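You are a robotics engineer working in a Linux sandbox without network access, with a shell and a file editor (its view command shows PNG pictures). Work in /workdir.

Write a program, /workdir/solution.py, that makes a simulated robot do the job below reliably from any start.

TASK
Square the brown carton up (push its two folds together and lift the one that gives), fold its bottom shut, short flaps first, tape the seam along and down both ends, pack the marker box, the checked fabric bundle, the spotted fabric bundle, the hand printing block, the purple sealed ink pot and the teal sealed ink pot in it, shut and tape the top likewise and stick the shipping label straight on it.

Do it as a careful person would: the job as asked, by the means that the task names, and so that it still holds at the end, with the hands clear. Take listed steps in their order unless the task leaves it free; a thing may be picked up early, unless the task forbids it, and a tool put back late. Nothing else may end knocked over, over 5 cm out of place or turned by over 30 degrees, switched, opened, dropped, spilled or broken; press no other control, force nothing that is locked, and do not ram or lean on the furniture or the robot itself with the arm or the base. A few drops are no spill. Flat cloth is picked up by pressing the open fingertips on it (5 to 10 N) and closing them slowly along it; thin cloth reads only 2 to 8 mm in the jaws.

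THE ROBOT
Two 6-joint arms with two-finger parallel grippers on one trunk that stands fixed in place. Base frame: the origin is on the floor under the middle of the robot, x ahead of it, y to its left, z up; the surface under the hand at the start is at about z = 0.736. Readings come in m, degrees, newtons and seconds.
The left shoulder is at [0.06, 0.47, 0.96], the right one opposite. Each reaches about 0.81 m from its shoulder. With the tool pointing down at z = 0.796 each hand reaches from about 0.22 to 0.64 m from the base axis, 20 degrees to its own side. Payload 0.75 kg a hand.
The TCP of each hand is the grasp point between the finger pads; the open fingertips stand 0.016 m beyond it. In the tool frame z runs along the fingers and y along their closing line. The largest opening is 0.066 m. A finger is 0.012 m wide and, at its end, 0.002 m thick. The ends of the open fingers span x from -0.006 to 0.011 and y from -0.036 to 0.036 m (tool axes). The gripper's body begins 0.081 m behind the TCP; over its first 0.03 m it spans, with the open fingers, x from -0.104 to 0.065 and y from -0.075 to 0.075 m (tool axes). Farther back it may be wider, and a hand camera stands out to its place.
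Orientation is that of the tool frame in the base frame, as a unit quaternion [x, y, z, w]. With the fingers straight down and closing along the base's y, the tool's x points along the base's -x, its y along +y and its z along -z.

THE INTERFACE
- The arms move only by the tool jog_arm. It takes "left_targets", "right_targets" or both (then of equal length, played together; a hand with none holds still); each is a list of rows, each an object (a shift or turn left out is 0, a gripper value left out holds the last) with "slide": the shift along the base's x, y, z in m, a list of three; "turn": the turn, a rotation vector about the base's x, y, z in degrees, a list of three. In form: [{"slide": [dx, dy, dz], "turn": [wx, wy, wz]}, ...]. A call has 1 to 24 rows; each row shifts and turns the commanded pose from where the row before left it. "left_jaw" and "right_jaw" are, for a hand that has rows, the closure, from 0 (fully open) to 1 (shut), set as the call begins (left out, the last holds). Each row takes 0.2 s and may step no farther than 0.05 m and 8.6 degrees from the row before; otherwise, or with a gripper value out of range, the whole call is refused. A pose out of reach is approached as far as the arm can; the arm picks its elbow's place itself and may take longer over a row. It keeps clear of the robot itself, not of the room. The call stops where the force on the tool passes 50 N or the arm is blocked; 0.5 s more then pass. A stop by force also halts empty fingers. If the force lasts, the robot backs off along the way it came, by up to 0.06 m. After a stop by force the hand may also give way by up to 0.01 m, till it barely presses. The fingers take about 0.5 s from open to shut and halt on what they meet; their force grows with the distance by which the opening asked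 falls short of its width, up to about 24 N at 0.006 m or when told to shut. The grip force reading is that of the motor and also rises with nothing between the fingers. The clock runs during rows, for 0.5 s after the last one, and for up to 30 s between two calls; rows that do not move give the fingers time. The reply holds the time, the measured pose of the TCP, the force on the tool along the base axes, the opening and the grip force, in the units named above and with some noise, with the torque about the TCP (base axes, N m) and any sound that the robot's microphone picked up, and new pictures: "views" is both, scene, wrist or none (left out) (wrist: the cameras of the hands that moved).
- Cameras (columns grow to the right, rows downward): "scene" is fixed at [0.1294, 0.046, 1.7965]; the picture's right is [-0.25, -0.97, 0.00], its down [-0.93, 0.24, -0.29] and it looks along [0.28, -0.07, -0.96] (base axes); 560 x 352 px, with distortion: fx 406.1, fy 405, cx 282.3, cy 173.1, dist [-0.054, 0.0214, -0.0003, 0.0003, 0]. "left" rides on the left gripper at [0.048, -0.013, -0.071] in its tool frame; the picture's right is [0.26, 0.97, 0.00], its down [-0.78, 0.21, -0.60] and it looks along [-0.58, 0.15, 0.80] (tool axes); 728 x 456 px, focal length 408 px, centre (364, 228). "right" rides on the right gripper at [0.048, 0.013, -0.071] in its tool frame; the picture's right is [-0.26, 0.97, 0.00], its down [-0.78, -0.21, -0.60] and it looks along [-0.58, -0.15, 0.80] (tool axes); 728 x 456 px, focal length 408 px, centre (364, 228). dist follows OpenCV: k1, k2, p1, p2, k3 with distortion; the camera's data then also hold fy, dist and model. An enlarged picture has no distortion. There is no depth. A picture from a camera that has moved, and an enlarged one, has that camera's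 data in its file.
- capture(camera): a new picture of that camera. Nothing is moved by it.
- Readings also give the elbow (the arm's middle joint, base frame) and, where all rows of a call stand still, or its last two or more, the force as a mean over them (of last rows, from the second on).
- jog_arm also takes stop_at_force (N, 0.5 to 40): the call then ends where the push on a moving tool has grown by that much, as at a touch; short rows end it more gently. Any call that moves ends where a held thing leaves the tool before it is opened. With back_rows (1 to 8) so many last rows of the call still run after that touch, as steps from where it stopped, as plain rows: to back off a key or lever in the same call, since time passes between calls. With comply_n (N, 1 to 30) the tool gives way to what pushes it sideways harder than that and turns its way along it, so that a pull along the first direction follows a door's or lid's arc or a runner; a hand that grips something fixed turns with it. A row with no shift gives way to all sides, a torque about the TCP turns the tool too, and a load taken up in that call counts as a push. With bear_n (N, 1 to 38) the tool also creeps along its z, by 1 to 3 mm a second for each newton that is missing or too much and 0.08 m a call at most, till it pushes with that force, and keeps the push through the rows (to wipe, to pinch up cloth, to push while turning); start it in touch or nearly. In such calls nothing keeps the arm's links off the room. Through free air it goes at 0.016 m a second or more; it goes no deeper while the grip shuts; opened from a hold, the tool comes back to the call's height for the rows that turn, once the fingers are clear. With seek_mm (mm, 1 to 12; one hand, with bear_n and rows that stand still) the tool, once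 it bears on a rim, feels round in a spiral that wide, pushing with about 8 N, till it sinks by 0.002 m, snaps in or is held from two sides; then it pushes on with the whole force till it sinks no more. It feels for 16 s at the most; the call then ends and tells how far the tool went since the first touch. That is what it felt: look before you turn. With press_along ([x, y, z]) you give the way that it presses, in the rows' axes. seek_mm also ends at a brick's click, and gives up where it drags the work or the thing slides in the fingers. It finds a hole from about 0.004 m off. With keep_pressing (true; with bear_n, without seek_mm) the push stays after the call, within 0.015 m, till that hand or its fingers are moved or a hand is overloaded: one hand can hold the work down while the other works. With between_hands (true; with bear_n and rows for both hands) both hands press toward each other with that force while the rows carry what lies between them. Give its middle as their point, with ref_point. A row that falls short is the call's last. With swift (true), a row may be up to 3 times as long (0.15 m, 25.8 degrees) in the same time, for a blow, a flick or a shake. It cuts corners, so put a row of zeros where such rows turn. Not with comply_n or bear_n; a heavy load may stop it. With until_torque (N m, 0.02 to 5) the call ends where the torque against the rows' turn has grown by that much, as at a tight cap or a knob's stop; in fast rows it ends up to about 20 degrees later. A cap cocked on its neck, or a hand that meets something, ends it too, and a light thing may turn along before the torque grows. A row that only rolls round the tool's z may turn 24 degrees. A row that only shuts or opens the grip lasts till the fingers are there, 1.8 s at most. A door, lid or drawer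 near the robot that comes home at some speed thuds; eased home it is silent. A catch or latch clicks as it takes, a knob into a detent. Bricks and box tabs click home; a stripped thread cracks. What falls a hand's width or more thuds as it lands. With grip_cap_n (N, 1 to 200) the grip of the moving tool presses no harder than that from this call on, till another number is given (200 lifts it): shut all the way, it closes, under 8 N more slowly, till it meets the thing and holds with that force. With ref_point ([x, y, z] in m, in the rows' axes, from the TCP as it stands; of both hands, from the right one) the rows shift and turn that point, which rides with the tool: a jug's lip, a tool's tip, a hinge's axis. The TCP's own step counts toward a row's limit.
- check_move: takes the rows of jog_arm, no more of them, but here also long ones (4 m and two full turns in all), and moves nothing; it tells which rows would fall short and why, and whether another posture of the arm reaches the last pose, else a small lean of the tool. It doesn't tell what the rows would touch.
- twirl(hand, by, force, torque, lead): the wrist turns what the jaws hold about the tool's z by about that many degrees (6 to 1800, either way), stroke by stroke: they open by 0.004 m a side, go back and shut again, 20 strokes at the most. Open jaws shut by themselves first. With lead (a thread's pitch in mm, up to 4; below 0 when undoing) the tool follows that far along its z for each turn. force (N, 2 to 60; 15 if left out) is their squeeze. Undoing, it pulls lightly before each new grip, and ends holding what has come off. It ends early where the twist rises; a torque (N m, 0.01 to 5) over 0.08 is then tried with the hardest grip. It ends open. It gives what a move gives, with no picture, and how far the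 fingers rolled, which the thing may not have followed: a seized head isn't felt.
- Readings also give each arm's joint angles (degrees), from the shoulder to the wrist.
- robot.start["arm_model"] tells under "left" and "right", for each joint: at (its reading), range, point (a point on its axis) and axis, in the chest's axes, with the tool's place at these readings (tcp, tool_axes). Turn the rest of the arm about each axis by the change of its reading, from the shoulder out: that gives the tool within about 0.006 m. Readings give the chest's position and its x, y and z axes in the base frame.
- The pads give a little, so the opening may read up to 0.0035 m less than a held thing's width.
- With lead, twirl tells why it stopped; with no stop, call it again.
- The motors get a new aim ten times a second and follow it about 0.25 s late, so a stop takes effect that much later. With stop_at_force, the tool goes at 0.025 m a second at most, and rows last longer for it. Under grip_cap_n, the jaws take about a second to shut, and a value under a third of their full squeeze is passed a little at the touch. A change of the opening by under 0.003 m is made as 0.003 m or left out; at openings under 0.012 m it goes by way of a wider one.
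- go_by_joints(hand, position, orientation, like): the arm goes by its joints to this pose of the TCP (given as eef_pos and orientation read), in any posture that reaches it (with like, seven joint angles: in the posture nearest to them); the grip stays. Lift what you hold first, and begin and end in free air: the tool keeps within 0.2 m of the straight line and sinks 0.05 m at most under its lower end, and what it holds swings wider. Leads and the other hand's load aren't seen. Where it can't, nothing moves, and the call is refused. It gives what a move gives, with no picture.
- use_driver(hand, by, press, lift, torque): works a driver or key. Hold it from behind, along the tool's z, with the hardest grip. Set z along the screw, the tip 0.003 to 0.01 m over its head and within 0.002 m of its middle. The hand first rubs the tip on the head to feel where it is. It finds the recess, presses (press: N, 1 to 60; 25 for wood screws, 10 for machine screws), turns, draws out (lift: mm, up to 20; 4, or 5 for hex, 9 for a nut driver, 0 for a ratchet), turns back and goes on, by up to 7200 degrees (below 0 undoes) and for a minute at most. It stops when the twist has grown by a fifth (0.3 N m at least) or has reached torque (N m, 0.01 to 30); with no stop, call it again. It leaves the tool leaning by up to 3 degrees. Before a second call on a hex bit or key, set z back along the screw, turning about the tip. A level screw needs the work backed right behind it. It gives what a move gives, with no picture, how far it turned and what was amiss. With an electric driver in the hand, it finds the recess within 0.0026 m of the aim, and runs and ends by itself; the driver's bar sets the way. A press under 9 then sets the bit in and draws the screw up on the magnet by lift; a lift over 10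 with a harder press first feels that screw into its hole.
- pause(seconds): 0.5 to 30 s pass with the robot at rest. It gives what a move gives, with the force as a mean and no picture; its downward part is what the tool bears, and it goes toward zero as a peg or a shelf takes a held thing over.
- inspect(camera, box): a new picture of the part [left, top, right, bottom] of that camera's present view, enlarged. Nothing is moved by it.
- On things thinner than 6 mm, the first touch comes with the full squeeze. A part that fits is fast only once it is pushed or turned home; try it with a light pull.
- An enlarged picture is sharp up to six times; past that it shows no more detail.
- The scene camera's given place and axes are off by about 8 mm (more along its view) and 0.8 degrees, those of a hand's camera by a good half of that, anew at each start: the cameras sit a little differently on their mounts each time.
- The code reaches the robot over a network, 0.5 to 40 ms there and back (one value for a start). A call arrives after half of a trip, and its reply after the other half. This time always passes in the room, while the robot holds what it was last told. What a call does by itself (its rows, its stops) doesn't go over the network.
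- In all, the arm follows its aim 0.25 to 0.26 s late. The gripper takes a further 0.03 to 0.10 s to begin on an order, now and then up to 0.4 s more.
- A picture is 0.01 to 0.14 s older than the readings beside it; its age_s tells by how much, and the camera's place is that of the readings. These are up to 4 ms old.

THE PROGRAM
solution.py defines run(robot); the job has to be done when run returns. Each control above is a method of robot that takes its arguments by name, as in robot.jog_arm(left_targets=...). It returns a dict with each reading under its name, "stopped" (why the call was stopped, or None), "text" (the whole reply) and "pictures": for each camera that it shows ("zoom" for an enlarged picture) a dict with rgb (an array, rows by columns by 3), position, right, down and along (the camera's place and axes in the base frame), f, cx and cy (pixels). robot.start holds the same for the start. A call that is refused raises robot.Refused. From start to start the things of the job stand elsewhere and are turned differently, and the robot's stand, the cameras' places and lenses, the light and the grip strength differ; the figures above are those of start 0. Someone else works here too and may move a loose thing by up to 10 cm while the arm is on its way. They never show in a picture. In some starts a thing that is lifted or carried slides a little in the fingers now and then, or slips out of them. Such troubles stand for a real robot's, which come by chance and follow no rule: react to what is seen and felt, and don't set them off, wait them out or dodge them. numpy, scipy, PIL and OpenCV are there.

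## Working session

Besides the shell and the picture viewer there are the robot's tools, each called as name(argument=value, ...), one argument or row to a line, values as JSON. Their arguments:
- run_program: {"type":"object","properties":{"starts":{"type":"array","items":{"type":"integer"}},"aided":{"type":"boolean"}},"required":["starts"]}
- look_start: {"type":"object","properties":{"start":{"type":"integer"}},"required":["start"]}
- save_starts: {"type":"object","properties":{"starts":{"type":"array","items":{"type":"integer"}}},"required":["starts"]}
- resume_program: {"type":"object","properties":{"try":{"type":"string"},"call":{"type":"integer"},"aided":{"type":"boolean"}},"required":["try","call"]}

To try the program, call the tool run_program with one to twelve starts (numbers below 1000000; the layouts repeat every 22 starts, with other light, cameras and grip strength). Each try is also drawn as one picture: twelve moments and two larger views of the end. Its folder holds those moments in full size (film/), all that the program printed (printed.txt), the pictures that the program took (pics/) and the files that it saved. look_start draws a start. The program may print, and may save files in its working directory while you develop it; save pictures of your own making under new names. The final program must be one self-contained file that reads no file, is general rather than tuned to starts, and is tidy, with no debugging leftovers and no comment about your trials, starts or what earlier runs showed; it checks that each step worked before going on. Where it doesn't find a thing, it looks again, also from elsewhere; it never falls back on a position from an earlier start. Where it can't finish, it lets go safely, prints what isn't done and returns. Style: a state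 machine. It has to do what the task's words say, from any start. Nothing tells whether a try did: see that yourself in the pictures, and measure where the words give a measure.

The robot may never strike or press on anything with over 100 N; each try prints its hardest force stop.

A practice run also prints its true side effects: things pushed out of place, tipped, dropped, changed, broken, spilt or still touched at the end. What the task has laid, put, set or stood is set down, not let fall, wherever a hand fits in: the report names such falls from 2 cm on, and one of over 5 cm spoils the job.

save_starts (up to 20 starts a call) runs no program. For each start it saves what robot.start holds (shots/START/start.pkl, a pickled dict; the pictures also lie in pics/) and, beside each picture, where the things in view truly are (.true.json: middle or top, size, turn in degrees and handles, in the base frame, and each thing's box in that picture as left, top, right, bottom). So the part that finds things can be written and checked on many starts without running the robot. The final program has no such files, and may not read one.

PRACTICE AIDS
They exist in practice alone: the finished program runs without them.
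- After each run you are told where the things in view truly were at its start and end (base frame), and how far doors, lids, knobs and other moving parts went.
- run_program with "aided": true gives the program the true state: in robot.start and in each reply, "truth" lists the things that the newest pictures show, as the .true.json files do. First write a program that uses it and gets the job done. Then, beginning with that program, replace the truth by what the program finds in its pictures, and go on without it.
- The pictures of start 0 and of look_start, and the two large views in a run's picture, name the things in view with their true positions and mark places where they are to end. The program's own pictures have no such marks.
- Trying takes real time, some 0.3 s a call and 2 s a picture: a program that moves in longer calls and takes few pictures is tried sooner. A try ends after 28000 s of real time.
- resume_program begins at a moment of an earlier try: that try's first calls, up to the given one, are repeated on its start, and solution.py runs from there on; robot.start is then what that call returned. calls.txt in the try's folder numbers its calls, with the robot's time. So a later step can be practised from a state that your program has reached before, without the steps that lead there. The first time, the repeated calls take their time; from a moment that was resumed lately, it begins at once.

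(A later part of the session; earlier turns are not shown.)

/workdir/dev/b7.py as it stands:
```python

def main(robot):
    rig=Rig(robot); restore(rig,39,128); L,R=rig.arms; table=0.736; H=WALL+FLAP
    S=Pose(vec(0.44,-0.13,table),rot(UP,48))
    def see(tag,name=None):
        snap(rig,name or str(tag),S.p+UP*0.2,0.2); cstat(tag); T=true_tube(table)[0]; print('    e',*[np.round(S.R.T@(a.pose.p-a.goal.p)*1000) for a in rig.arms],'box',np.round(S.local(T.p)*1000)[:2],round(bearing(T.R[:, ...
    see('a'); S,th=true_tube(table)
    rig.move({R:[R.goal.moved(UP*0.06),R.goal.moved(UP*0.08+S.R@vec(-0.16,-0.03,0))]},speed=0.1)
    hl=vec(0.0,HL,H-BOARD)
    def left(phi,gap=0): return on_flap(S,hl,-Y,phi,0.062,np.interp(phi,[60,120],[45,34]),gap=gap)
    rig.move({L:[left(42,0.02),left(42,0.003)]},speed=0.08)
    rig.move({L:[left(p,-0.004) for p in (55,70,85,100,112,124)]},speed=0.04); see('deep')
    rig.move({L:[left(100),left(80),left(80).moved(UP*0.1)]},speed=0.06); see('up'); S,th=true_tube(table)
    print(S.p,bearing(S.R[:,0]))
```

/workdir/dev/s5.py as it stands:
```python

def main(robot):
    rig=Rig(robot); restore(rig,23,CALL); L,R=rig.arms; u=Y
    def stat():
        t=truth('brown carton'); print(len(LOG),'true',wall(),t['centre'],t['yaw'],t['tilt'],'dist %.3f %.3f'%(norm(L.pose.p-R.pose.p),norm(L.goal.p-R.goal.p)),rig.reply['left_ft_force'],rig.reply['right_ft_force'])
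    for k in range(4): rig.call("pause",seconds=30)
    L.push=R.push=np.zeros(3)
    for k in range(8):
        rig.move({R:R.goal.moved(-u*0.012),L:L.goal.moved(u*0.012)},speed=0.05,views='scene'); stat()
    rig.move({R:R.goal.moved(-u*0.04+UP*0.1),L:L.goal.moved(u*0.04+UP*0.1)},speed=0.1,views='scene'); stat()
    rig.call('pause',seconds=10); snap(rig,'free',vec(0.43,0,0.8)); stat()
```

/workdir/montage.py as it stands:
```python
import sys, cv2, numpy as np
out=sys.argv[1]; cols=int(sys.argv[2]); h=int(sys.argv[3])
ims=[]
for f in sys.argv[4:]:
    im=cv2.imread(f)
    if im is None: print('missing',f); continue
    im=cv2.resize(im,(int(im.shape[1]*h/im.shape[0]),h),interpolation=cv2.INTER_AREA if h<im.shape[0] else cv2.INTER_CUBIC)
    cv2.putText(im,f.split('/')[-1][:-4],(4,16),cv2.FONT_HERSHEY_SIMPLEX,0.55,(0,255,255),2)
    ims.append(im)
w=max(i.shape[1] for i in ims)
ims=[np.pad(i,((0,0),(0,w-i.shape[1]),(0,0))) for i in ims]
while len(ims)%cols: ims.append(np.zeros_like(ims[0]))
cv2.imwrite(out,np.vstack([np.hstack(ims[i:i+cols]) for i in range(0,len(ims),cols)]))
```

```bash
cd /workdir; sed -n 1,330p src/60_job.py
```

```text
# ----------------------------------------------------------------- the job

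def raised(side, q, height):
    """The posture with the wrist that much higher and its joints unchanged."""
    return np.r_[posture(side, tool_pose(side, q).moved(height * UP))[:3], q[3:]]


class Job:
    """A state machine: each state is a method that does one step, checks it and returns the next state."""

    def __init__(self, robot):
        self.rig = Rig(robot)
        self.left, self.right = self.rig.arms
        self.goods, self.gun, self.label = goods(), tape_gun(), shipping_label()
        self.table = self.edge = self.carton = self.first_site = self.sites = None
        self.gun_in_hand = self.gun_rest = None
        self.crease_strength = 1.25
        self.tries = Counter()

    def run(self):
        state = self.get_ready
        while state:
            state = self.step(state)

    def step(self, state):
        try:
            return state()
        except Trouble as trouble:
            print(f"{state.__name__}: {trouble}")
            return None

    # ---- looking

    def park(self, *arms):
        for arm in arms:
            arm.relax()
        self.rig.swing({arm: PARKED for arm in arms})

    def views_of_table(self, arm, near):
        """One view after another: from above, then from a free hand in other postures."""
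        if near:
            yield self.rig.overlook(near.p, 0.2)
        for y in (0.35, 0, 0.6, -0.35):
            yield self.rig.overlook(vec(0.48, y * arm.side, self.table), 0.26)
        for q in SURVEY[[13, 4, 12, 6]]:
            self.rig.swing({arm: q})
            view = self.rig.look(arm)
            self.park(arm)
            yield view

    def find(self, thing, arm, height=0.0):
        for view in self.views_of_table(arm, thing.pose):
            pose = thing.search(view, arm.table + height)
            if pose:
                middle = pose.at(*(thing.low + thing.high) / 2)
                close = self.rig.overlook(middle, 0.07 + norm(thing.high - thing.low) / 2)
                thing.pose = thing.refine([view, close], pose)
                return
        raise Trouble(f"the {thing.name} is not to be seen")

    def confirm(self, thing, arm):
        """Make sure, from a hand about to take a thing, that it still lies where it was seen."""
        view = self.rig.look(arm)
        pose = thing.refine([view], thing.pose)
        if share(view, thing.colours, outline(view, thing.at(pose))) < 0.2 or norm(pose.p - thing.pose.p) > 0.012:
            raise Trouble(f"the {thing.name} has been moved")

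    def check_carton(self, view, pieces):
        region = outline(view, pieces)
        if share(view, CARD, region) < 0.4 or share(view, ("table",), region) > 0.03:
            raise Trouble("the carton is not as it should be")

    def see_lying_carton(self, middle, yaw, corner):
        def carton(x, y, yaw, corner):
            return Carton(lying(x, y, self.table, yaw, max(corner, 2)), max(corner, 2), False)

        view = self.rig.overlook(middle, 0.28)
        self.carton = carton(*fit([view], CARD, lambda *numbers: carton(*numbers).pieces(),
                                  (*middle[:2], yaw, corner), (0.02, 0.02, 6, 8)))
        self.check_carton(view, self.carton.pieces())

    def see_carton(self, folds=(0, 0, 0, 0), sheared=False):
        """Find the standing carton near where it was."""
        def carton(x, y, yaw, corner=90):
            return Carton(placed(x, y, self.table, yaw), corner, self.carton.upright)

        view, count = self.rig.overlook(self.carton.middle, 0.23), 3 + sheared
        guess, steps = (*self.carton.pose.p[:2], self.carton.pose.yaw, self.carton.corner), (0.012, 0.012, 5, 6)
        self.carton = carton(*fit([view], CARD, lambda *numbers: carton(*numbers).pieces(folds), guess[:count], steps[:count]))
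        self.check_carton(view, self.carton.pieces(folds))
        return view

    # ---- getting ready

    def get_ready(self):
        rig = self.rig
        for arm in rig.arms:
            rig.go_by_joints(arm, PARKED)
        hand_views = calibrate(rig)
        view = rig.overlook(vec(0.45, 0, TABLE), 0.4)
        spots = blobs(view, ("card",), TABLE, 0.35)
        if not len(spots):
            raise Trouble("the carton is not to be seen")

        def flat(x, y, yaw, table=TABLE):
            return [np.vstack(Carton(lying(x, y, table, yaw, 2), 2, False).pieces())]

        numbers = fit([view], CARD, flat, (*spots[0, :2], 0), (0.03, 0.03, 12))
        x, y, yaw, self.table = fit([view] + hand_views[6:12] + hand_views[20:26], ("card",), flat, (*numbers, TABLE), (0.004, 0.004, 1, 0.006))
        self.carton = Carton(lying(x, y, self.table, yaw, 2), 2, False)
        self.left.table = self.right.table = self.table
        self.edge = table_edge(view, self.table)
        return self.take_stock

    def take_stock(self):
        """Find all things, and choose where the carton is to stand."""
        for thing in self.goods:
            self.find(thing, self.left)
        self.find(self.gun, self.right, GUN_HEIGHT)
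        self.find(self.label, self.right, LABEL_HEIGHT)
        free_to = min(np.vstack(thing.at(thing.pose))[:, 1].min() for thing in self.goods)
        edge = self.edge.at(0, -self.edge.p[1] - 0.08, 0)[0]
        self.first_site = placed(np.clip(edge + 0.11, 0.39, 0.41), min(-0.1, free_to - 0.27), self.table, 13)
        ahead = np.clip(edge + 0.12, 0.41, 0.45) - shoulder(-1)[0]
        self.sites = []
        for reach in (0.548, 0.575):
            aside = min(math.sqrt(reach ** 2 - ahead ** 2), 0.43)
            self.sites.append(placed(*(shoulder(-1)[:2] + (ahead, aside)), self.table, atan2(aside, ahead)))
        return self.square_up

    # ---- opening the carton

    def feel_table(self, poses):
        """Lower the outer fingertips onto the table and note its height for each hand."""
        for depth in np.arange(0.005, 0.02, 0.004):
            self.rig.move({arm: pose.moved(-depth * UP) for arm, pose in poses.items()}, speed=0.02)
            if all(arm.lag()[2] < -0.002 for arm in poses):
                for arm in poses:
                    arm.table = arm.pose.at(*arm.push_point)[2]
                self.table = (self.left.table + self.right.table) / 2
                return
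        raise Trouble("the table is not where it was seen")

    def square_up(self):
        """Push the two folds together, lift them until the carton is past square, and lay it down again."""
        rig, arms = self.rig, self.rig.arms
        yaw = bearing(-self.carton.pose.R[:, 2])
        self.see_lying_carton(self.carton.middle, yaw, 2)
        yaw = bearing(-self.carton.pose.R[:, 2])
        crease = level(self.carton.middle) - (HALF_LONG - HALF_WIDE) * heading(yaw + 90) + BOARD * UP
        wanted = vec(0.45, self.first_site.p[1] + 0.02, BOARD)

        def hands(corner, gap=0.0, lift=0.0, carried=0.0):
            poses = straddle(crease + carried * (wanted - crease), yaw * (1 - carried), corner, gap)
            return {arm: pose.moved((arm.table + lift) * UP) for arm, pose in zip(arms, poses)}

        def squeeze(corners, force, carried=(0, 0)):
            poses = [hands(corner, carried=done) for corner, done in zip(corners, np.linspace(*carried, len(corners)))]
            for arm in arms:
                arm.push = -arm.side * force * heading(yaw * (1 - carried[1]) + 90)
            rig.move({arm: [pose[arm] for pose in poses] for arm in arms}, speed=0.06)
            return norm(np.subtract(*(arm.pose.at(*arm.push_point) for arm in arms)))

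        for arm in arms:
            arm.push_point = TIP + arm.side * WIDE / 2 * Y
        rig.swing({arm: posture(arm.side, pose) for arm, pose in hands(2, 0.01, 0.12).items()}, jaws=dict.fromkeys(arms, WIDE))
        rig.move(hands(2, 0.01, 0.008), speed=0.1)
        rig.settle(*arms)
        self.feel_table(hands(2, 0.01, -BOARD))
        rig.move(hands(2, 0.01, 0.002), speed=0.03)
        rig.move(hands(2, 0.006), speed=0.03)
        rig.settle(*arms, within=0.0007)
        rig.move(hands(2, -0.002), speed=0.02)
        flat = [squeeze([2], force) for force in (6, 13, 19)][1]
        spans = [squeeze([corner], force) for corner, force in ((5, 19), (7, 19), (10, 19), (14, 16), (18, 13), (22, 10))]
        print("spans", flat, np.round(spans, 4))
        if spans[-1] > flat - 0.002:
            raise Trouble("the folds did not give")
        for corner, force in ((30, 8), (38, 6), (45, 5)):
            squeeze([corner], force)
        squeeze([55, 65, 75], 5)
        span = squeeze(range(75, 121, 9), 5, (0, 0.6))
        print("span", span)
        squeeze(range(120, 74, -9), 4, (0.6, 1))
        squeeze([65, 55, 45], 4, (1, 1))
        for arm in arms:
            arm.relax()
        rig.move({arm: [arm.goal.moved(vec(0, 0.03 * arm.side, 0)), arm.goal.moved(vec(0, 0.07 * arm.side, 0.025))] for arm in arms}, speed=0.05)
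        rig.move({arm: arm.goal.moved(0.13 * UP) for arm in arms})
        self.park(*arms)
        self.see_lying_carton(wanted + vec(0, 0.05, self.table + 0.05), 0, 33)
        return self.stand_up

    def stand_up(self):
        """Take the tube by its upper bottom flap and stand it on its top."""
        rig, right = self.rig, self.right
        tube = self.carton.squared.pose
        pinch = tube.then(back_pinch(-28))
        pinch = pinch.moved((tube.p[2] + HALF_WIDE + BOARD / 2 - pinch.p[2]) * UP)
        before = pinch.moved(-0.055 * pinch.R[:, 2])
        rig.swing({right: posture(-1, before.moved(0.1 * UP), -1)}, jaws={right: 0.056})
        rig.move({right: before})
        rig.move({right: pinch}, speed=0.08)
        rig.grip({right: SHUT})
        self.check_pinch(right)
        rig.move({right: tube.then(back_pinch(-18))}, speed=0.05)
        site = placed(*self.first_site.p[:2], right.table, self.first_site.yaw)
        rig.cross(right, standing_track(right.goal_q, tube, site))
        rig.settle(right)
        rig.move({right: [site.then(back_pinch(2)), site.moved(site.R @ vec(0.006, 0, -0.005)).then(back_pinch(2))]}, speed=0.03)
        self.check_pinch(right)
        self.carton = Carton(site.moved(site.R @ (X - heading(-42)) * HALF_WIDE), 48, False)
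        self.see_carton(sheared=True)
        return self.hold_square

    @staticmethod
    def check_pinch(arm):
        if not 0.0012 < arm.opening < 0.008:
            raise Trouble(f"the {arm.name} hand does not hold the flap")

    # ---- folding the flaps

    def bend(self, stroke, folds, brace=None, creased=False):
        """Fold a flap with the force that its crease takes, while the other hand braces the carton against it."""
        arm = stroke.arm
        for fold in folds:
            outward, force = stroke.flap.outward(fold), stroke.force(fold) * (0.65 if creased else self.crease_strength)
            arm.push_point, arm.push = TIP + stroke.aside * Y, -force * outward
            goals, ways = {arm: stroke.pose(fold)}, {arm: -outward}
            if brace:
                brace.push_point, brace.push = brace.goal.local(stroke.point(fold)), force * level(outward)
                goals[brace], ways[brace] = brace.goal, level(outward)
            self.rig.move(goals, speed=0.04)
            if not creased:
                lack = sum(hand.lag() @ way for hand, way in ways.items()) / sum((hand.give(way) for hand, way in ways.items()), 0.001)
                self.crease_strength = np.clip(self.crease_strength + 0.6 * lack / stroke.force(max(fold, 20)), 0.7, 1.7)
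        if brace:
            brace.relax()

    def hold_square(self):
        """Push the leaning tube square and crease the left flap, which then keeps it so."""
        rig, left, right = self.rig, self.left, self.right
        square = self.carton.squared
        flap, post = square.flaps[LEFT], square.pose.at(HALF_WIDE, HALF_LONG, 0)
        stroke = Stroke(left, flap, 0.057, 0.034, rot(flap.outward(20), 10) @ pitched(flap.inward, 46))
        arm = stroke.pose(0).at(0, -0.026, TIP[2]) - post
        sweep = [stroke.pose(0).moved(rot(UP, corner - 90) @ arm - arm) for corner in range(0, 91, 15)]
        rig.swing({left: posture(1, sweep[0].moved(0.07 * UP))}, jaws={left: 0.05})
        right.relax()
        rig.move({left: sweep, right: [right.goal] * len(sweep)}, speed=0.07)
        self.bend(stroke, range(14, 85, 14), right)
        left.relax()
        rig.move({left: [stroke.pose(60), stroke.pose(30), stroke.pose(10, 0.03)], right: [right.goal] * 3}, speed=0.06)
        self.carton = square
        self.see_carton((47, 0, 0, 0), sheared=True)
        if self.carton.corner < 80:
            raise Trouble("the carton does not stay square")
        return self.fold_left

    def fold_left(self):
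        """Shut the left flap with one finger, the jaws astride the back flap, and then pinch that flap."""
        rig, left, right = self.rig, self.left, self.right
        flap = self.carton.flaps[LEFT]
        stroke = Stroke(left, flap, 0.046, HALF_WIDE + BOARD / 2 - 0.026, pitched(-self.carton.pose.R[:, 1], 41), -0.026)
        rig.move({left: stroke.pose(0, 0.02)}, jaws={left: 0.05})
        rig.move({left: [stroke.pose(15), stroke.pose(35)]}, speed=0.06)
        self.bend(stroke, (55, 72, 89), right, creased=True)
        left.relax(-4 * UP)
        rig.hold(left, right)
        rig.grip({left: SHUT})
        self.check_pinch(left)
        rig.grip({right: 0.046})
        rig.move({right: [right.goal.moved(self.carton.pose.R @ shift) for shift in (vec(0, -0.035, 0.06), vec(-0.03, -0.1, 0.07))]}, speed=0.08)
        return self.carry_over

    def carry_over(self):
        """Carry the tube by the pinched flap to where both hands can work on it."""
        rig, left = self.rig, self.left
        self.park(self.right)
        site = self.sites[0]
        goal = site.then(self.carton.pose.inverse().then(left.goal))
        left.relax()
        rig.move({left: [left.goal.moved(0.012 * UP), goal.moved(0.012 * UP), goal]}, speed=0.06)
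        left.relax(-5 * UP)
        rig.hold(left)
        self.check_pinch(left)
        self.carton = self.carton._replace(pose=site)
        self.see_carton((86, 0, 0, 0), sheared=True)
        return self.fold_right

    def fold_right(self):
        rig, right = self.rig, self.right
        stroke = Stroke(right, self.carton.flaps[RIGHT], 0.06, 0.0, self.carton.pose.R @ pitched(heading(50), 65))
        rig.swing({right: posture(-1, stroke.pose(0, 0.02).moved(self.carton.pose.R @ vec(-0.05, -0.02, 0.03)))}, jaws={right: SHUT})
        rig.move({right: [stroke.pose(0, 0.02), stroke.pose(0, 0.003)]}, speed=0.08)
        self.bend(stroke, range(15, 91, 15), self.left)
        return self.fold_front

    def fold_front(self):
        """Lever the back flap over the short ones, which frees the right hand to shut the front flap."""
        rig, left, right, axes = self.rig, self.left, self.right, self.carton.pose.R
        back, front = self.carton.flaps[BACK:]
        left.push_point, left.push, pinch = left.goal.local(back.hinge), -6 * UP, left.goal
        for fold, torque in ((20, 0.5), (42, 0.6)):
            left.twist = torque * back.axis
            rig.move({left: pinch.swung(back.hinge, back.axis, fold)}, speed=0.04)
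        self.check_pinch(left)
        right.relax()
        stroke = Stroke(right, front, 0.062, -0.04, axes @ pitched(heading(35), 50))
        rig.move({right: [right.goal.moved(axes @ vec(0, -0.01, 0.03)), right.goal.moved(axes @ vec(0, -0.04, 0.11)),
                          stroke.pose(0, 0.03).moved(0.05 * UP), stroke.pose(0, 0.02), stroke.pose(0, 0.002)]}, speed=0.1)
        self.bend(stroke, range(15, 91, 15), left)
        right.relax(-18 * UP)
        rig.hold(left, right, rows=2)
        return self.fold_back

    def fold_back(self):
        """Let the back flap go, shut it from outside and hold both long flaps down with the left hand."""
        rig, left, right = self.rig, self.left, self.right
        back = self.carton.flaps[BACK]
        rig.move({left: left.goal.swung(back.hinge, back.axis, -22)}, speed=0.05)
        rig.grip({left: 0.036})
        rig.move({left: left.goal.moved(self.carton.pose.R @ vec(-0.012, 0.075, 0.04))}, speed=0.08)
        self.see_carton((90, 90, 21, 90))
        axes = self.carton.pose.R
        stroke = Stroke(left, self.carton.flaps[BACK], 0.066, -0.05, axes @ pitched(-Y, 35), 0.019)
        rig.move({left: [stroke.pose(15, 0.01).moved(axes @ vec(0, 0.05, 0.05)), stroke.pose(15, 0.01)]}, speed=0.08)
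        self.bend(stroke, (30, 45), creased=True)
```

```bash
cd /workdir; sed -n 330,470p src/60_job.py
```

```text
        self.bend(stroke, (30, 45), creased=True)
        self.bend(stroke, (60, 75, 90))
        left.push_point = TIP
        left.relax(-15 * UP)
        right.relax()
        rig.hold(left, right, rows=2)
        rig.move({right: right.goal.moved(axes @ vec(-0.03, -0.05, 0.08))})
        self.park(right)
        self.see_carton((90,) * 4)
        return self.take_gun

    # ---- taping

    def take_gun(self):
        rig, right = self.rig, self.right
        self.find(self.gun, right, GUN_HEIGHT)
        grip = self.gun.pose.then(GUN_GRIP)

        def merit(option):
            turn, bend = option
            postures = [posture(-1, grip.swung(grip.p, UP, turn).moved(height * UP), bend) for height in (0, 0.05)]
            return min(6, *(min(ease(q), 110 - abs(q[3] - 30)) for q in postures)) - 0.3 * abs(turn)

        turn, bend = max(itertools.product(range(-12, 13, 2), (1, -1)), key=merit)
        grip = grip.swung(grip.p, UP, turn)
        over = posture(-1, grip.moved(0.05 * UP), bend)
        rig.swing({right: raised(-1, over, 0.15)}, jaws={right: 0.045})
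        rig.swing({right: over})
        rig.settle(right)
        rig.look(right)
        rig.move({right: grip}, speed=0.05)
        rig.grip({right: SHUT})
        self.check_gun()
        rig.look(right)
        self.gun_rest = over
        self.gun_in_hand = GUN_GRIP.inverse().then(Pose(vec(-0.004, 0, -0.008), np.eye(3)))
        rig.move({right: grip.moved(0.05 * UP)}, speed=0.05)
        rig.swing({right: raised(-1, over, 0.2)}, speed=0.12)
        rig.look(right)
        rig.swing({right: posture(-1, self.gun_hand(-0.17, 0.02, 0))}, speed=0.1)
        rig.settle(right)
        self.check_gun()
        rig.look(right), rig.look(self.left), rig.overlook(right.pose.p, 0.2)
        return self.tape_near_end

    def check_gun(self):
        if abs(self.right.opening - HANDLE) > 0.004:
            raise Trouble("the tape gun is not held by its handle")

    def gun_hand(self, y, z, lean):
        return self.carton.lid.then(gun_taping(y, z, lean)).then(self.gun_in_hand.inverse())

    def move_gun(self, *stations, push=(0, 0, 0), speed=0.05):
        self.right.push_point, self.right.push = self.gun_in_hand.p, self.carton.pose.R @ vec(*push)
        self.rig.move({self.right: [self.gun_hand(*station) for station in stations]}, speed=speed)

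    def lay_tape(self, stations, toward):
        """Roll from station to station, pressing harder where no tape is heard to run off."""
        for station in stations:
            for force in (5, 7):
                self.move_gun(station, push=force * toward, speed=0.04)
                if self.rig.heard("rip"):
                    break
            print(force * self.rig.heard("rip"), end=" ")
        print()

    def tape_near_end(self):
        wall = -HALF_LONG - BOARD - ROLLER
        self.move_gun((wall - 0.016, 0, -5), (wall - 0.008, -0.05, -5))
        self.rig.settle(self.right)
        self.lay_tape([(wall, z, -5) for z in (-0.05, -0.03, -0.012)], Y)
        self.move_gun((wall - 0.002, 0.018, -5), (-0.108, 0.018, -5))
        return self.tape_seam

    def tape_seam(self):
        """Tape half of the seam, which then holds the flaps, and the rest with the left hand out of the way."""
        rig, left, lid = self.rig, self.left, self.carton.lid
        self.lay_tape([(y, ROLLER, -7) for y in np.linspace(-0.108, 0.01, 7)], -UP)
        steady = lid.then(touching(vec(0.066, 0.088, 0), UP, pitched(heading(-150), 42)))
        left.relax()
        rig.move({left: left.goal.moved(0.01 * UP)}, speed=0.03)
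        rig.move({left: [left.goal.moved(lid.R @ vec(0.01, 0.05, 0.04)), steady.moved(0.015 * UP)]}, jaws={left: SHUT})
        rig.move({left: steady}, speed=0.04)
        left.push = -16 * UP
        rig.hold(left)
        self.move_gun((0.01, 0.04, -7))
        self.flip_wrist(self.gun_hand(0.01, 0.04, 14))
        self.move_gun((0.02, 0.016, 14))
        self.lay_tape([(y, ROLLER, 14) for y in np.linspace(0.03, 0.11, 5)], -UP)
        return self.tape_far_end

    def flip_wrist(self, goal):
        """Bend the right wrist the other way while the roller stays put; its joints cannot roll the whole seam."""
        right, roller = self.right, self.gun_in_hand.p
        start, end = right.goal_q, posture(-1, goal, -1)
        roll = (start[3] + start[5] + end[3] + end[5]) / 2
        wrists = np.vstack([np.linspace(start[3:], (start[3], 7, roll - start[3]), 9),
                            np.linspace((end[3], -7, roll - end[3]), end[3:], 9)])
        track = [np.r_[optimize.least_squares(lambda q: tool_pose(-1, np.r_[q, wrist]).at(*roller) - goal.at(*roller),
                                              start[:3]).x, wrist] for wrist in wrists]
        self.rig.play({right: track[:9]})
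        self.rig.go_by_joints(right, track[9])
        self.rig.play({right: track[9:]})
        self.rig.settle(right)
        self.flip = track

    def tape_far_end(self):
        wall = HALF_LONG + BOARD + ROLLER
        self.move_gun((0.11, 0.02, 14), (wall + 0.004, 0.02, 25), (wall + 0.004, 0, 52))
        self.rig.settle(self.right)
        self.lay_tape([(wall, z, 55) for z in (-0.011, -0.03, -0.05)], -Y)
        self.move_gun((wall, -0.045, 40), push=-2 * Y)
        print("cut", self.rig.heard("snap"))
        self.move_gun((wall + 0.015, -0.05, 30), (wall + 0.015, 0.03, 25))
        self.move_gun((0.08, 0.1, 14), speed=0.1)
        return self.put_gun_back

    def put_gun_back(self):
        rig, left, right = self.rig, self.left, self.right
        left.relax()
        rig.move({left: [left.goal.moved(0.01 * UP), left.goal.moved(self.carton.pose.R @ vec(0, 0.05, 0.08))]}, speed=0.08)
        over = self.gun_rest
        rig.swing({right: raised(-1, over, 0.2), left: PARKED}, speed=0.12)
        rig.swing({right: over}, speed=0.12)
        rig.settle(right)
        rig.move({right: right.goal.moved(-0.05 * UP)}, speed=0.04)
        rig.grip({right: 0.045})
        rig.move({right: right.goal.moved(0.05 * UP)}, speed=0.08)
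        rig.swing({right: raised(-1, over, 0.15)})
        self.park(right)
        self.see_carton((90,) * 4)
        return None


def run(robot):
    Job(robot).run()
```

```bash
cd /workdir; cat dev/mk.sh dev/jobhooks.py dev/ed.py; cat dev/sheet.sh; ls dev runs | head -250 | tr '\n' ' '
```

```text
#!/bin/bash
# mk.sh 'python config lines' [extra files]
cd /workdir/dev; c="$1"; shift; (cat ../src/*.py jobhooks.py "$@"; echo; echo "$c") > ../solution.py; python3 -m py_compile ../solution.py


import pickle, glob, traceback
np.set_printoptions(precision=4,suppress=True,linewidth=200)
LOG=[]; RESUME=None; STOP=None; SNAPS=(); BASE=[0]
import builtins
def print(*a,**k):
    with open('dev.txt','a') as f: builtins.print(*a,file=f,**k)
def N(): return BASE[0]+len(LOG)
_call=Rig.call
def _logged(self,control,**kw):
    try: r=_call(self,control,**kw)
    except Trouble:
        LOG.append(dict(n=N()+1,name=control,kw=kw,r={},pics={})); raise
    LOG.append(dict(n=N()+1,name=control,kw=kw,goal={a.name:a.goal_q for a in self.arms},q={a.name:a.q for a in self.arms},push={a.name:a.push for a in self.arms},
        r={k:v for k,v in r.items() if k!='pictures'},pics={k:{a:b for a,b in v.items() if a!='rgb'} for k,v in (r.get('pictures') or {}).items()}))
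    if r.get('stopped'): print(N(),'STOPPED',r['stopped'][:100])
    for line in r.get('text','').split('\n'):
        if ('heard' in line and 'rip' not in line and 'snap' not in line) or 'short' in line: print(N(),'NOTE',line[:170])
    return r
Rig.call=_logged
VIEWS={}
_view=Rig.view_of
def _viewed(self,picture,arm=None):
    v=_view(self,picture,arm)
    if picture is not self.scene_picture and v.tint is not None:
        VIEWS[N()]=dict(pic={k:x for k,x in picture.items() if k!='rgb'},png=cv2.imencode('.png',v.rgb)[1],pose=tuple(v.pose),tint=v.tint,cam=arm.name if arm else 'zoom')
    return v
Rig.view_of=_viewed
def truths():
    for e in LOG[::-1]:
        if e['r'].get('truth'): return e['r']['truth']
    return []
def truth(name):
    for e in LOG[::-1]:
        for t in e['r'].get('truth') or []:
            if t['name']==name: return t
def wall():
    w=[x['now'] if 'back' not in x['name'] else 180-x['now'] for x in truths() if x['name'].endswith('wall')]; return w[0] if w else None
def flapstate(): return ' '.join(f"{x['name'].split()[2][0]}{x['name'].split()[3][0]}{x['now']:.0f}" for x in truths() if 'flap' in x['name'] and abs(x['now'])>2.5)
def cstat(job,tag=''):
    t=truth('brown carton'); c=job.carton
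    if not t: return
    mine=c.pose.at(*(-HALF_WIDE*heading(c.corner-90)-X*BOARD/2+UP*(c.rim-WALL/2)))
    print(f"   {N()} {tag} seen {c.pose.p[:2].round(3)} {bearing(c.pose.R[:,1])-90:.0f} th {c.corner:.0f}/{wall() and round(wall())} err {np.round((mine-t['centre'])*1000)} {wrap(bearing(c.pose.R[:,1])-t['yaw'],180):.1f} t{t['tilt']} {flapstate()}")
def show(job,tag,*arms):
    for a in arms or job.rig.arms:
        print(f'   {N()} {tag} {a.name[0]}',a.q.round(),'e',np.round((a.pose.p-a.goal.p)*1000,1),'F',np.round(job.rig.reply[a.name+'_ft_force']),'op',round(a.opening*1000,1))
def snap(job,name,centre=None,radius=0.24):
    v=job.rig.overlook(np.asarray(job.carton.middle if centre is None else centre,float),radius); cv2.imwrite(f's{N():03d}_{name}.png',v.rgb[:,:,::-1]); return v
def wsnap(job,name,arm):
    v=job.rig.look(arm); cv2.imwrite(f's{N():03d}_{name}.png',v.rgb[:,:,::-1]); return v
class _P(pickle.Pickler):
    def persistent_id(s,o):
        if o is ROBOT: return 'ROBOT'
        if isinstance(o,type) and globals().get(o.__name__) is o and o is not Counter: return o.__name__
class _U(pickle.Unpickler):
    def persistent_load(s,n): return globals()[n]
class DevJob(Job):
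    def step(self,state):
        name=state.__name__; self.count=getattr(self,'count',Counter()); key=f'{name}{self.count[name] or ""}'
        with open(f'state_{key}.pkl','wb') as f: _P(f).dump((N(),name,self.__dict__))
        self.count[name]+=1
        print(f'== {N()} {key} t={self.rig.reply["clock"]:.0f} k={self.crease_strength:.2f}')
        if key==STOP: return None
        after=super().step(state)
        if SNAPS=='all' or name in SNAPS or after is None:
            if self.carton: snap(self,key); print('      ',flapstate())
        return after
    def see_carton(self,*a,**k):
        try: return super().see_carton(*a,**k)
        finally: cstat(self)
    def see_lying_carton(self,*a,**k):
        try: return super().see_lying_carton(*a,**k)
        finally: cstat(self)
    def feel_table(self,poses):
        t=self.table; super().feel_table(poses); print(f"   table seen {t:.4f} felt {self.left.table:.4f} {self.right.table:.4f} edge {self.edge.p[0]:.3f} {self.edge.yaw:.0f}")
def run(robot):
    global ROBOT
    ROBOT=robot
    try:
        if RESUME:
            job=DevJob.__new__(DevJob)
            BASE[0],name,d=_U(open(f'/workdir/runs/{RESUME[0]}/state_{RESUME[1]}.pkl','rb')).load(); job.__dict__.update(d)
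            if 'patch' in globals(): patch(job)
            state=getattr(job,RESUME[2] if len(RESUME)>2 else name)
            while state: state=job.step(state)
        else: job=DevJob(robot); job.run()
        with open('state_end.pkl','wb') as f: _P(f).dump((N(),'end',job.__dict__))
        print('end',N())
    except Exception: print(traceback.format_exc()[-900:])
    finally: pickle.dump(LOG,open('log.pkl','wb')); pickle.dump(VIEWS,open('views.pkl','wb'))
def sub(p,a,b,count=1):
    p='/workdir/'+p if '/' in p else [f for f in __import__('glob').glob('/workdir/src/*.py') if p in f][0]
    s=open(p).read(); assert a in s,('missing',a[:70]); assert count!=1 or s.count(a)==1,('many',a[:70]); open(p,'w').write(s.replace(a,b))
def span(p,a,b,new):
    p='/workdir/'+p if '/' in p else [f for f in __import__('glob').glob('/workdir/src/*.py') if p in f][0]
    s=open(p).read(); i=s.index(a); j=s.index(b,i) if b else len(s); open(p,'w').write(s[:i]+new+s[j:])
#!/bin/bash
# sheet.sh cols height [run] [glob]
cd /workdir; d=${3:-$(ls -dt runs/* | head -1)}; rm -f tmp/m.png; python3 montage.py tmp/m.png ${1:-3} ${2:-330} $d/${4:-s*}.png 2>/dev/null
dev: ana.py arg.py b0.py b1.py b2.py b3.py b4.py b5.py b6.py b7.py base.py c1.py c2.py col.py dry.py e1.py e2.py e3.py e4.py e5.py ed.py explore.py f0.py f1.py f2.py f3.py fit.py forces.py g1.py g2.py g3.py gun.py hooks.py jobhooks.py k1.py l1.py l2.py lay.py lib.py m1.py mk.sh p1.py pick_poses.py s1.py s2.py s3.py s4.py s5.py sfm.py sheet.sh sq.py t.py t0.py t1.py t2.py t3.py t4.py t5.py u1.py u2.py  runs: 002_start8 003_start8 004_start0 005_start0 006_start0 007_start0 008_start0 008_start12 009_start0 010_start0 011_start0 012_start0 013_start0 014_start0 015_start0 016_start0 017_start0 018_start0 019_start0 020_start0 021_start0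 022_start0 023_start0 024_start0 025_start0 026_start0 027_start0 028_start0 029_start0 030_start0 031_start0 032_start0 033_start0 034_start0 035_start0 036_start0 037_start0 038_start0 039_start0 040_start0 041_start0 042_start0 043_start0 044_start0 045_start0 046_start0 047_start0 048_start0 049_start0 050_start0 051_start0 052_start0 053_start0 054_start0 055_start0 056_start0 057_start0 058_start0 059_start0 060_start0 061_start0 062_start0 063_start1 063_start2 063_start3 063_start4 064_start0 065_start0 066_start0 067_start0 068_start0 069_start0 070_start0 071_start0 071_start10 071_start13 071_start3 071_start4 071_start9 
```

```bash
cd /workdir; for n in 0 3 13 4 9 10; do echo "--- $n"; cat runs/071_start$n/dev.txt; done; cat dev/lay.py dev/dry.py dev/lib.py; ls runs/071_start0 runs/071_start0/film
```

```text
--- 0
== 0 get_ready t=0 k=1.25
       
== 43 take_stock t=66 k=1.25
       
== 60 square_up t=66 k=1.25
   61  seen [ 0.565 -0.04 ] -0 th 2/None err [-3.  0. -2.] -0.5 t0 
   table seen 0.7347 felt 0.7362 0.7356 edge 0.250 -0
spans 0.40977779614402854 [0.4091 0.4091 0.4087 0.4074 0.4056 0.404 ]
span 0.20137795636503847
   90  seen [ 0.577 -0.019] 3 th 36/None err [-3. -1. -0.] 0.2 t0 
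       
== 91 stand_up t=114 k=1.25
   106  seen [ 0.407 -0.017] 14 th 35/36 err [-1.  0. -0.] 0.6 t90 rb-5
stand_up: the carton is not as it should be
       rb-5
end 107
--- 3
== 0 get_ready t=0 k=1.25
       
== 43 take_stock t=66 k=1.25
       
== 60 square_up t=66 k=1.25
   61  seen [ 0.572 -0.052] -12 th 2/None err [ 1. -2. -1.] -0.3 t0 
   table seen 0.7392 felt 0.7400 0.7416 edge 0.276 4
spans 0.4067867119306523 [0.4065 0.4064 0.4054 0.4039 0.402  0.3999]
span 0.20718403036190583
   94  seen [ 0.59  -0.044] 0 th 32/None err [ 2. -2.  1.] 0.1 t0 
       
== 95 stand_up t=118 k=1.25
   110  seen [ 0.389 -0.014] 12 th 48/11 err [-93. -49.   4.] 0.2 t83 rb-4 bb-8
stand_up: the carton is not as it should be
       rb-4 bb-8
end 111
--- 13
== 0 get_ready t=0 k=1.25
       
== 43 take_stock t=65 k=1.25
       
== 60 square_up t=65 k=1.25
   61  seen [0.611 0.028] 9 th 2/None err [ 3.  3. -0.] 1.1 t0 
   table seen 0.7420 felt 0.7428 0.7425 edge 0.355 7
spans 0.40878006692066915 [0.4088 0.4082 0.4076 0.4065 0.4041 0.4021]
span 0.23799014180586628
   94  seen [ 0.585 -0.023] 0 th 39/None err [0. 0. 0.] 1.2 t0 
       
== 95 stand_up t=116 k=1.25
   110  seen [0.415 0.022] 14 th 42/23 err [-57.  12.  -1.] 2.2 t88 rb-7
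stand_up: the carton is not as it should be
       rb-7
end 111
--- 4
== 0 get_ready t=0 k=1.25
       
== 43 take_stock t=65 k=1.25
       
== 60 square_up t=65 k=1.25
   61  seen [0.507 0.029] 12 th 2/None err [-5. -0. -3.] 0.8 t0 
   table seen 0.7284 felt 0.7299 0.7331 edge 0.249 6
spans 0.36191916258925844 [0.3308 0.3307 0.3296 0.3417 0.353  0.3608]
square_up: the folds did not give
       
end 83
--- 9
== 0 get_ready t=0 k=1.25
       
== 43 take_stock t=66 k=1.25
       
== 60 square_up t=66 k=1.25
   61  seen [0.578 0.012] 16 th 2/None err [-5. -5. -2.] 0.3 t0 
67 STOPPED stopped in row 3 (right hand): the force on the tool passed its limit at 52 N (the readings are from
square_up: stopped in row 3 (right hand): the force on the tool passed its limit at 52 N (the readings are from after the stop); the commanded pose is now the measured one
       
end 68
--- 10
== 0 get_ready t=0 k=1.25
       
== 43 take_stock t=66 k=1.25
       
== 60 square_up t=66 k=1.25
   61  seen [ 0.547 -0.096] -17 th 2/None err [-0. -5. -3.] -0.3 t0 
   table seen 0.7344 felt 0.7372 0.7368 edge 0.255 -5
76 STOPPED stopped in row 1 (left hand): the arm was blocked (hand on something outside); the commanded pose is
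square_up: stopped in row 1 (left hand): the arm was blocked (hand on something outside); the commanded pose is now the measured one
       
end 77
import json
def layout(n):
    out={}
    for cam in ('scene','left','right'):
        t=json.load(open(f'/workdir/shots/{n}/pics/000_{cam}.true.json'))
        for x in (t if isinstance(t,list) else t['things']):
            if x['name']=='sealed ink pot':
                out.setdefault('pots',{})[tuple(x['centre'])]=x
            else: out[x['name']]=x
    return out
exec(open('/workdir/dev/lib.py').read());exec(open('/workdir/dev/lay.py').read())
class DryRig(Rig):
    def __init__(s):
        s.left,s.right=s.arms=Arm('left',1),Arm('right',-1); s.trace=[]; s.reply={}; s.time=0
        for a in s.arms: a.read_q=PARKED.copy(); a.reading=a.pose; a.rest(); a.opening=WIDE
    def play(s,tracks,jaws=None,**o):
        for a,op in (jaws or {}).items(): a.opening=op
        n=len(next(iter(tracks.values()))); s.time+=0.2*n+0.5
        for i in range(n):
            for a,t in tracks.items():
                jump=np.abs(t[i]-a.goal_q).max(); a.goal_q=a.read_q=np.array(t[i]); s.trace.append((a.side,a.goal_q,jump,s.left.goal_q,s.right.goal_q,a.opening))
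    def go_by_joints(s,a,q): a.goal_q=a.read_q=np.array(q); s.time+=2
    def heard(s,x): return True
    def look(s,a): pass
    def overlook(s,*a): pass
class Dry(Job):
    def __init__(s,n,edge=0.27,gun=None):
        global Rig
        keep=Rig; Rig=lambda r:DryRig(); Job.__init__(s,None); Rig=keep
        l=s.l=layout(n); c=l['brown carton']; s.table=s.left.table=s.right.table=c['foot_top_z'][0]; yaw=c['yaw']+90
        m=np.array(c['centre'])-heading(yaw+90)*HALF_WIDE; s.carton=Carton(lying(*m[:2],s.table,yaw,2),2,False); s.edge=placed(edge,0,s.table,0); s.gunp=gun
    def find(s,thing,arm,height=0.0):
        if thing.pose: return
        if thing is s.gun: thing.pose=s.gunp or placed(0.604,-0.381,s.table+height,4); return
        t=s.l.get(thing.name) or sorted(s.l['pots'].values(),key=lambda x:x['centre'][0])[-('teal' in thing.name)]
        thing.pose=placed(*t['centre'][:2],s.table+height,wrap(t['yaw']+90*('marker' not in thing.name),thing.period))
    def confirm(s,*a): pass
    def see_lying_carton(s,middle,yaw,corner): s.carton=Carton(lying(*middle[:2],s.table,yaw,corner),corner,False)
    def see_carton(s,*a,**k): pass
    def feel_table(s,p): pass
    def check_pinch(s,a): pass
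    def check_gun(s): pass
    def report(s,name):
        o=f'{name:14s} t={s.rig.time:.0f}'
        for side in (1,-1):
            T=[t for t in s.rig.trace if t[0]==side]
            if T:
                Q=np.array([t[1] for t in T]); W=np.array([linkage(side,q)[2][3] for q in Q]); m=min((Q-JOINT_RANGE[:,0]).min(),(JOINT_RANGE[:,1]-Q).min()); low=W[W[:,0]<0.2]
                o+=f" | {'LR'[side<0]} q2 {Q[:,2].min():.0f} q4 {np.abs(Q[:,4]).min():.0f} rng {m:.0f} jump {max(t[2] for t in T):.0f}"+(f" wrist {low[low[:,2].argmin()].round(2)}" if len(low) and low[:,2].min()<0.98 else '')
        s.rig.trace=[]; return o
def dry(n,show=None,**k):
    j=Dry(n,**k); state=j.take_stock
    while state:
        name=state.__name__
        try: state=state()
        except Trouble as e: print(n,name,'TROUBLE',e); state=None
        r=j.report(name)
        if show is None or name in show: print(n,r)
    return j
import glob as _g
exec(''.join(open(f).read() for f in sorted(_g.glob('/workdir/src/*.py'))))
import json,pickle,glob,os,sys,time
np.set_printoptions(precision=4,suppress=True,linewidth=200)
def rundir(n,start=None): return glob.glob(f'/workdir/runs/{int(n):03d}_start{"*" if start is None else start}')[0]
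def getlog(n,start=None): return pickle.load(open(rundir(n,start)+'/log.pkl','rb'))
def out(im,name='m'): cv2.imwrite(f'/workdir/tmp/{name}.png',np.ascontiguousarray(im[:,:,::-1]))
def loadpic(f):
    f=f[:-4] if f.endswith('.png') else f
    p=json.load(open(f+'.json'))
    p={k:(np.array(v) if isinstance(v,list) else v) for k,v in p.items()}
    p['rgb']=cv2.imread(f+'.png')[:,:,::-1].copy()
    return p
def tile(ims,cols):
    h=max(i.shape[0] for i in ims);w=max(i.shape[1] for i in ims)
    ims=[np.pad(i,((0,h-i.shape[0]),(0,w-i.shape[1]),(0,0))) for i in ims]
    while len(ims)%cols: ims.append(np.zeros_like(ims[0]))
    return np.vstack([np.hstack(ims[i:i+cols]) for i in range(0,len(ims),cols)])
runs/071_start0:
calls.txt
dev.txt
film
film.png
log.pkl
pics
printed.txt
s043_get_ready.png
s060_take_stock.png
s091_square_up.png
s107_stand_up.png
solution.py
state_end.pkl
state_get_ready.pkl
state_square_up.pkl
state_stand_up.pkl
state_take_stock.pkl
views.pkl

runs/071_start0/film:
00_0s.png
01_14s.png
02_28s.png
03_41s.png
04_56s.png
05_70s.png
06_77s.png
07_89s.png
08_102s.png
09_114s.png
10_130s.png
11_139s.png
```

View /workdir/start0/pics/000_scene.png

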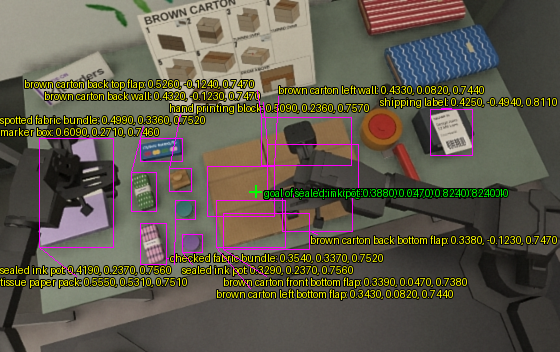

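```bash
cd /workdir; python3 montage.py tmp/m.png 3 400 runs/071_start0/s091*.png runs/071_start3/s095*.png runs/071_start13/s095*.png runs/071_start0/s107*.png runs/071_start3/s111*.png runs/071_start13/s111*.png; grep -n "135\|cycle" dev/sq.py dev/b7.py dev/s5.py | head -20
```

```text
(no output)
```

View /workdir/tmp/m.png

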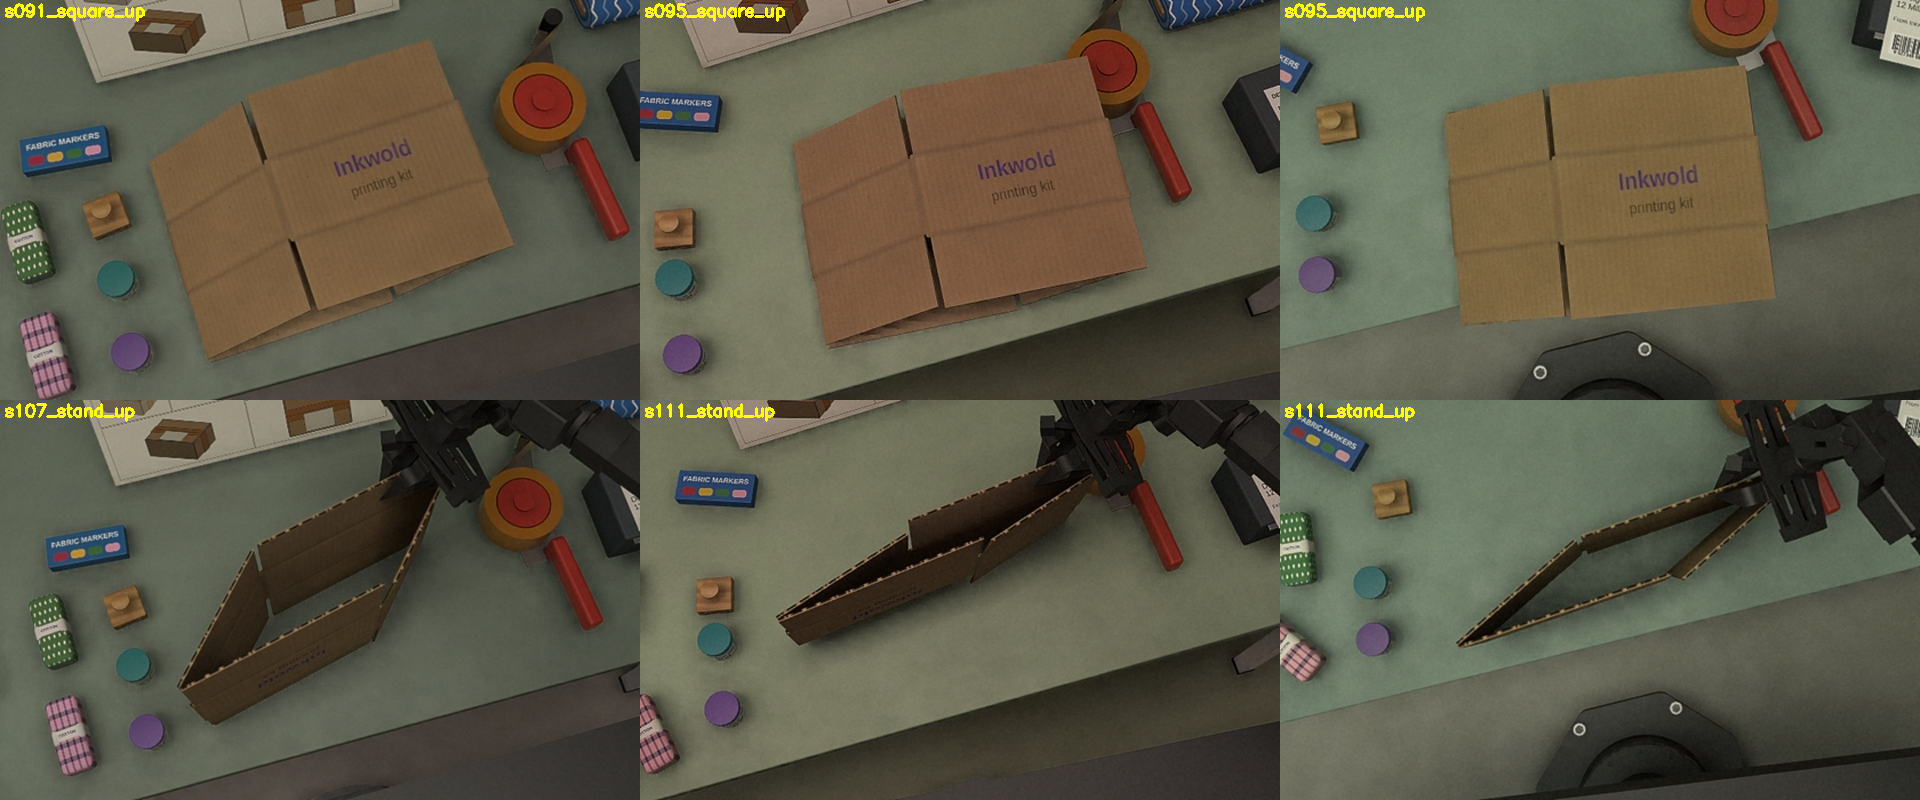

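```bash
cd /workdir; ls runs/071_start3/film runs/071_start13/film; tail -22 runs/071_start3/calls.txt | cut -c1-200; python3 montage.py tmp/m.png 2 480 runs/071_start3/film/1[01]*.png runs/071_start13/film/1[01]*.png
```

```text
runs/071_start13/film:
00_0s.png
01_14s.png
02_28s.png
03_41s.png
04_56s.png
05_69s.png
06_76s.png
07_88s.png
08_100s.png
09_113s.png
10_126s.png
11_140s.png

runs/071_start3/film:
00_0s.png
01_14s.png
02_28s.png
03_41s.png
04_56s.png
05_71s.png
06_78s.png
07_89s.png
08_102s.png
09_115s.png
10_128s.png
11_142s.png
90 111.3 s jog_arm
91 113.4 s jog_arm
92 114.9 s jog_arm
93 117.8 s jog_arm
94 117.8 s inspect
95 118.1 s inspect
96 121.5 s jog_arm
97 122.9 s go_by_joints
98 124.0 s jog_arm
99 125.3 s jog_arm
100 126.6 s jog_arm
101 128.3 s jog_arm
102 129.9 s jog_arm
103 133.5 s jog_arm
104 134.7 s go_by_joints
105 138.4 s jog_arm
106 139.2 s jog_arm
107 139.9 s jog_arm
108 140.7 s jog_arm
109 142.2 s jog_arm
110 142.2 s inspect
111 142.5 s inspect
```

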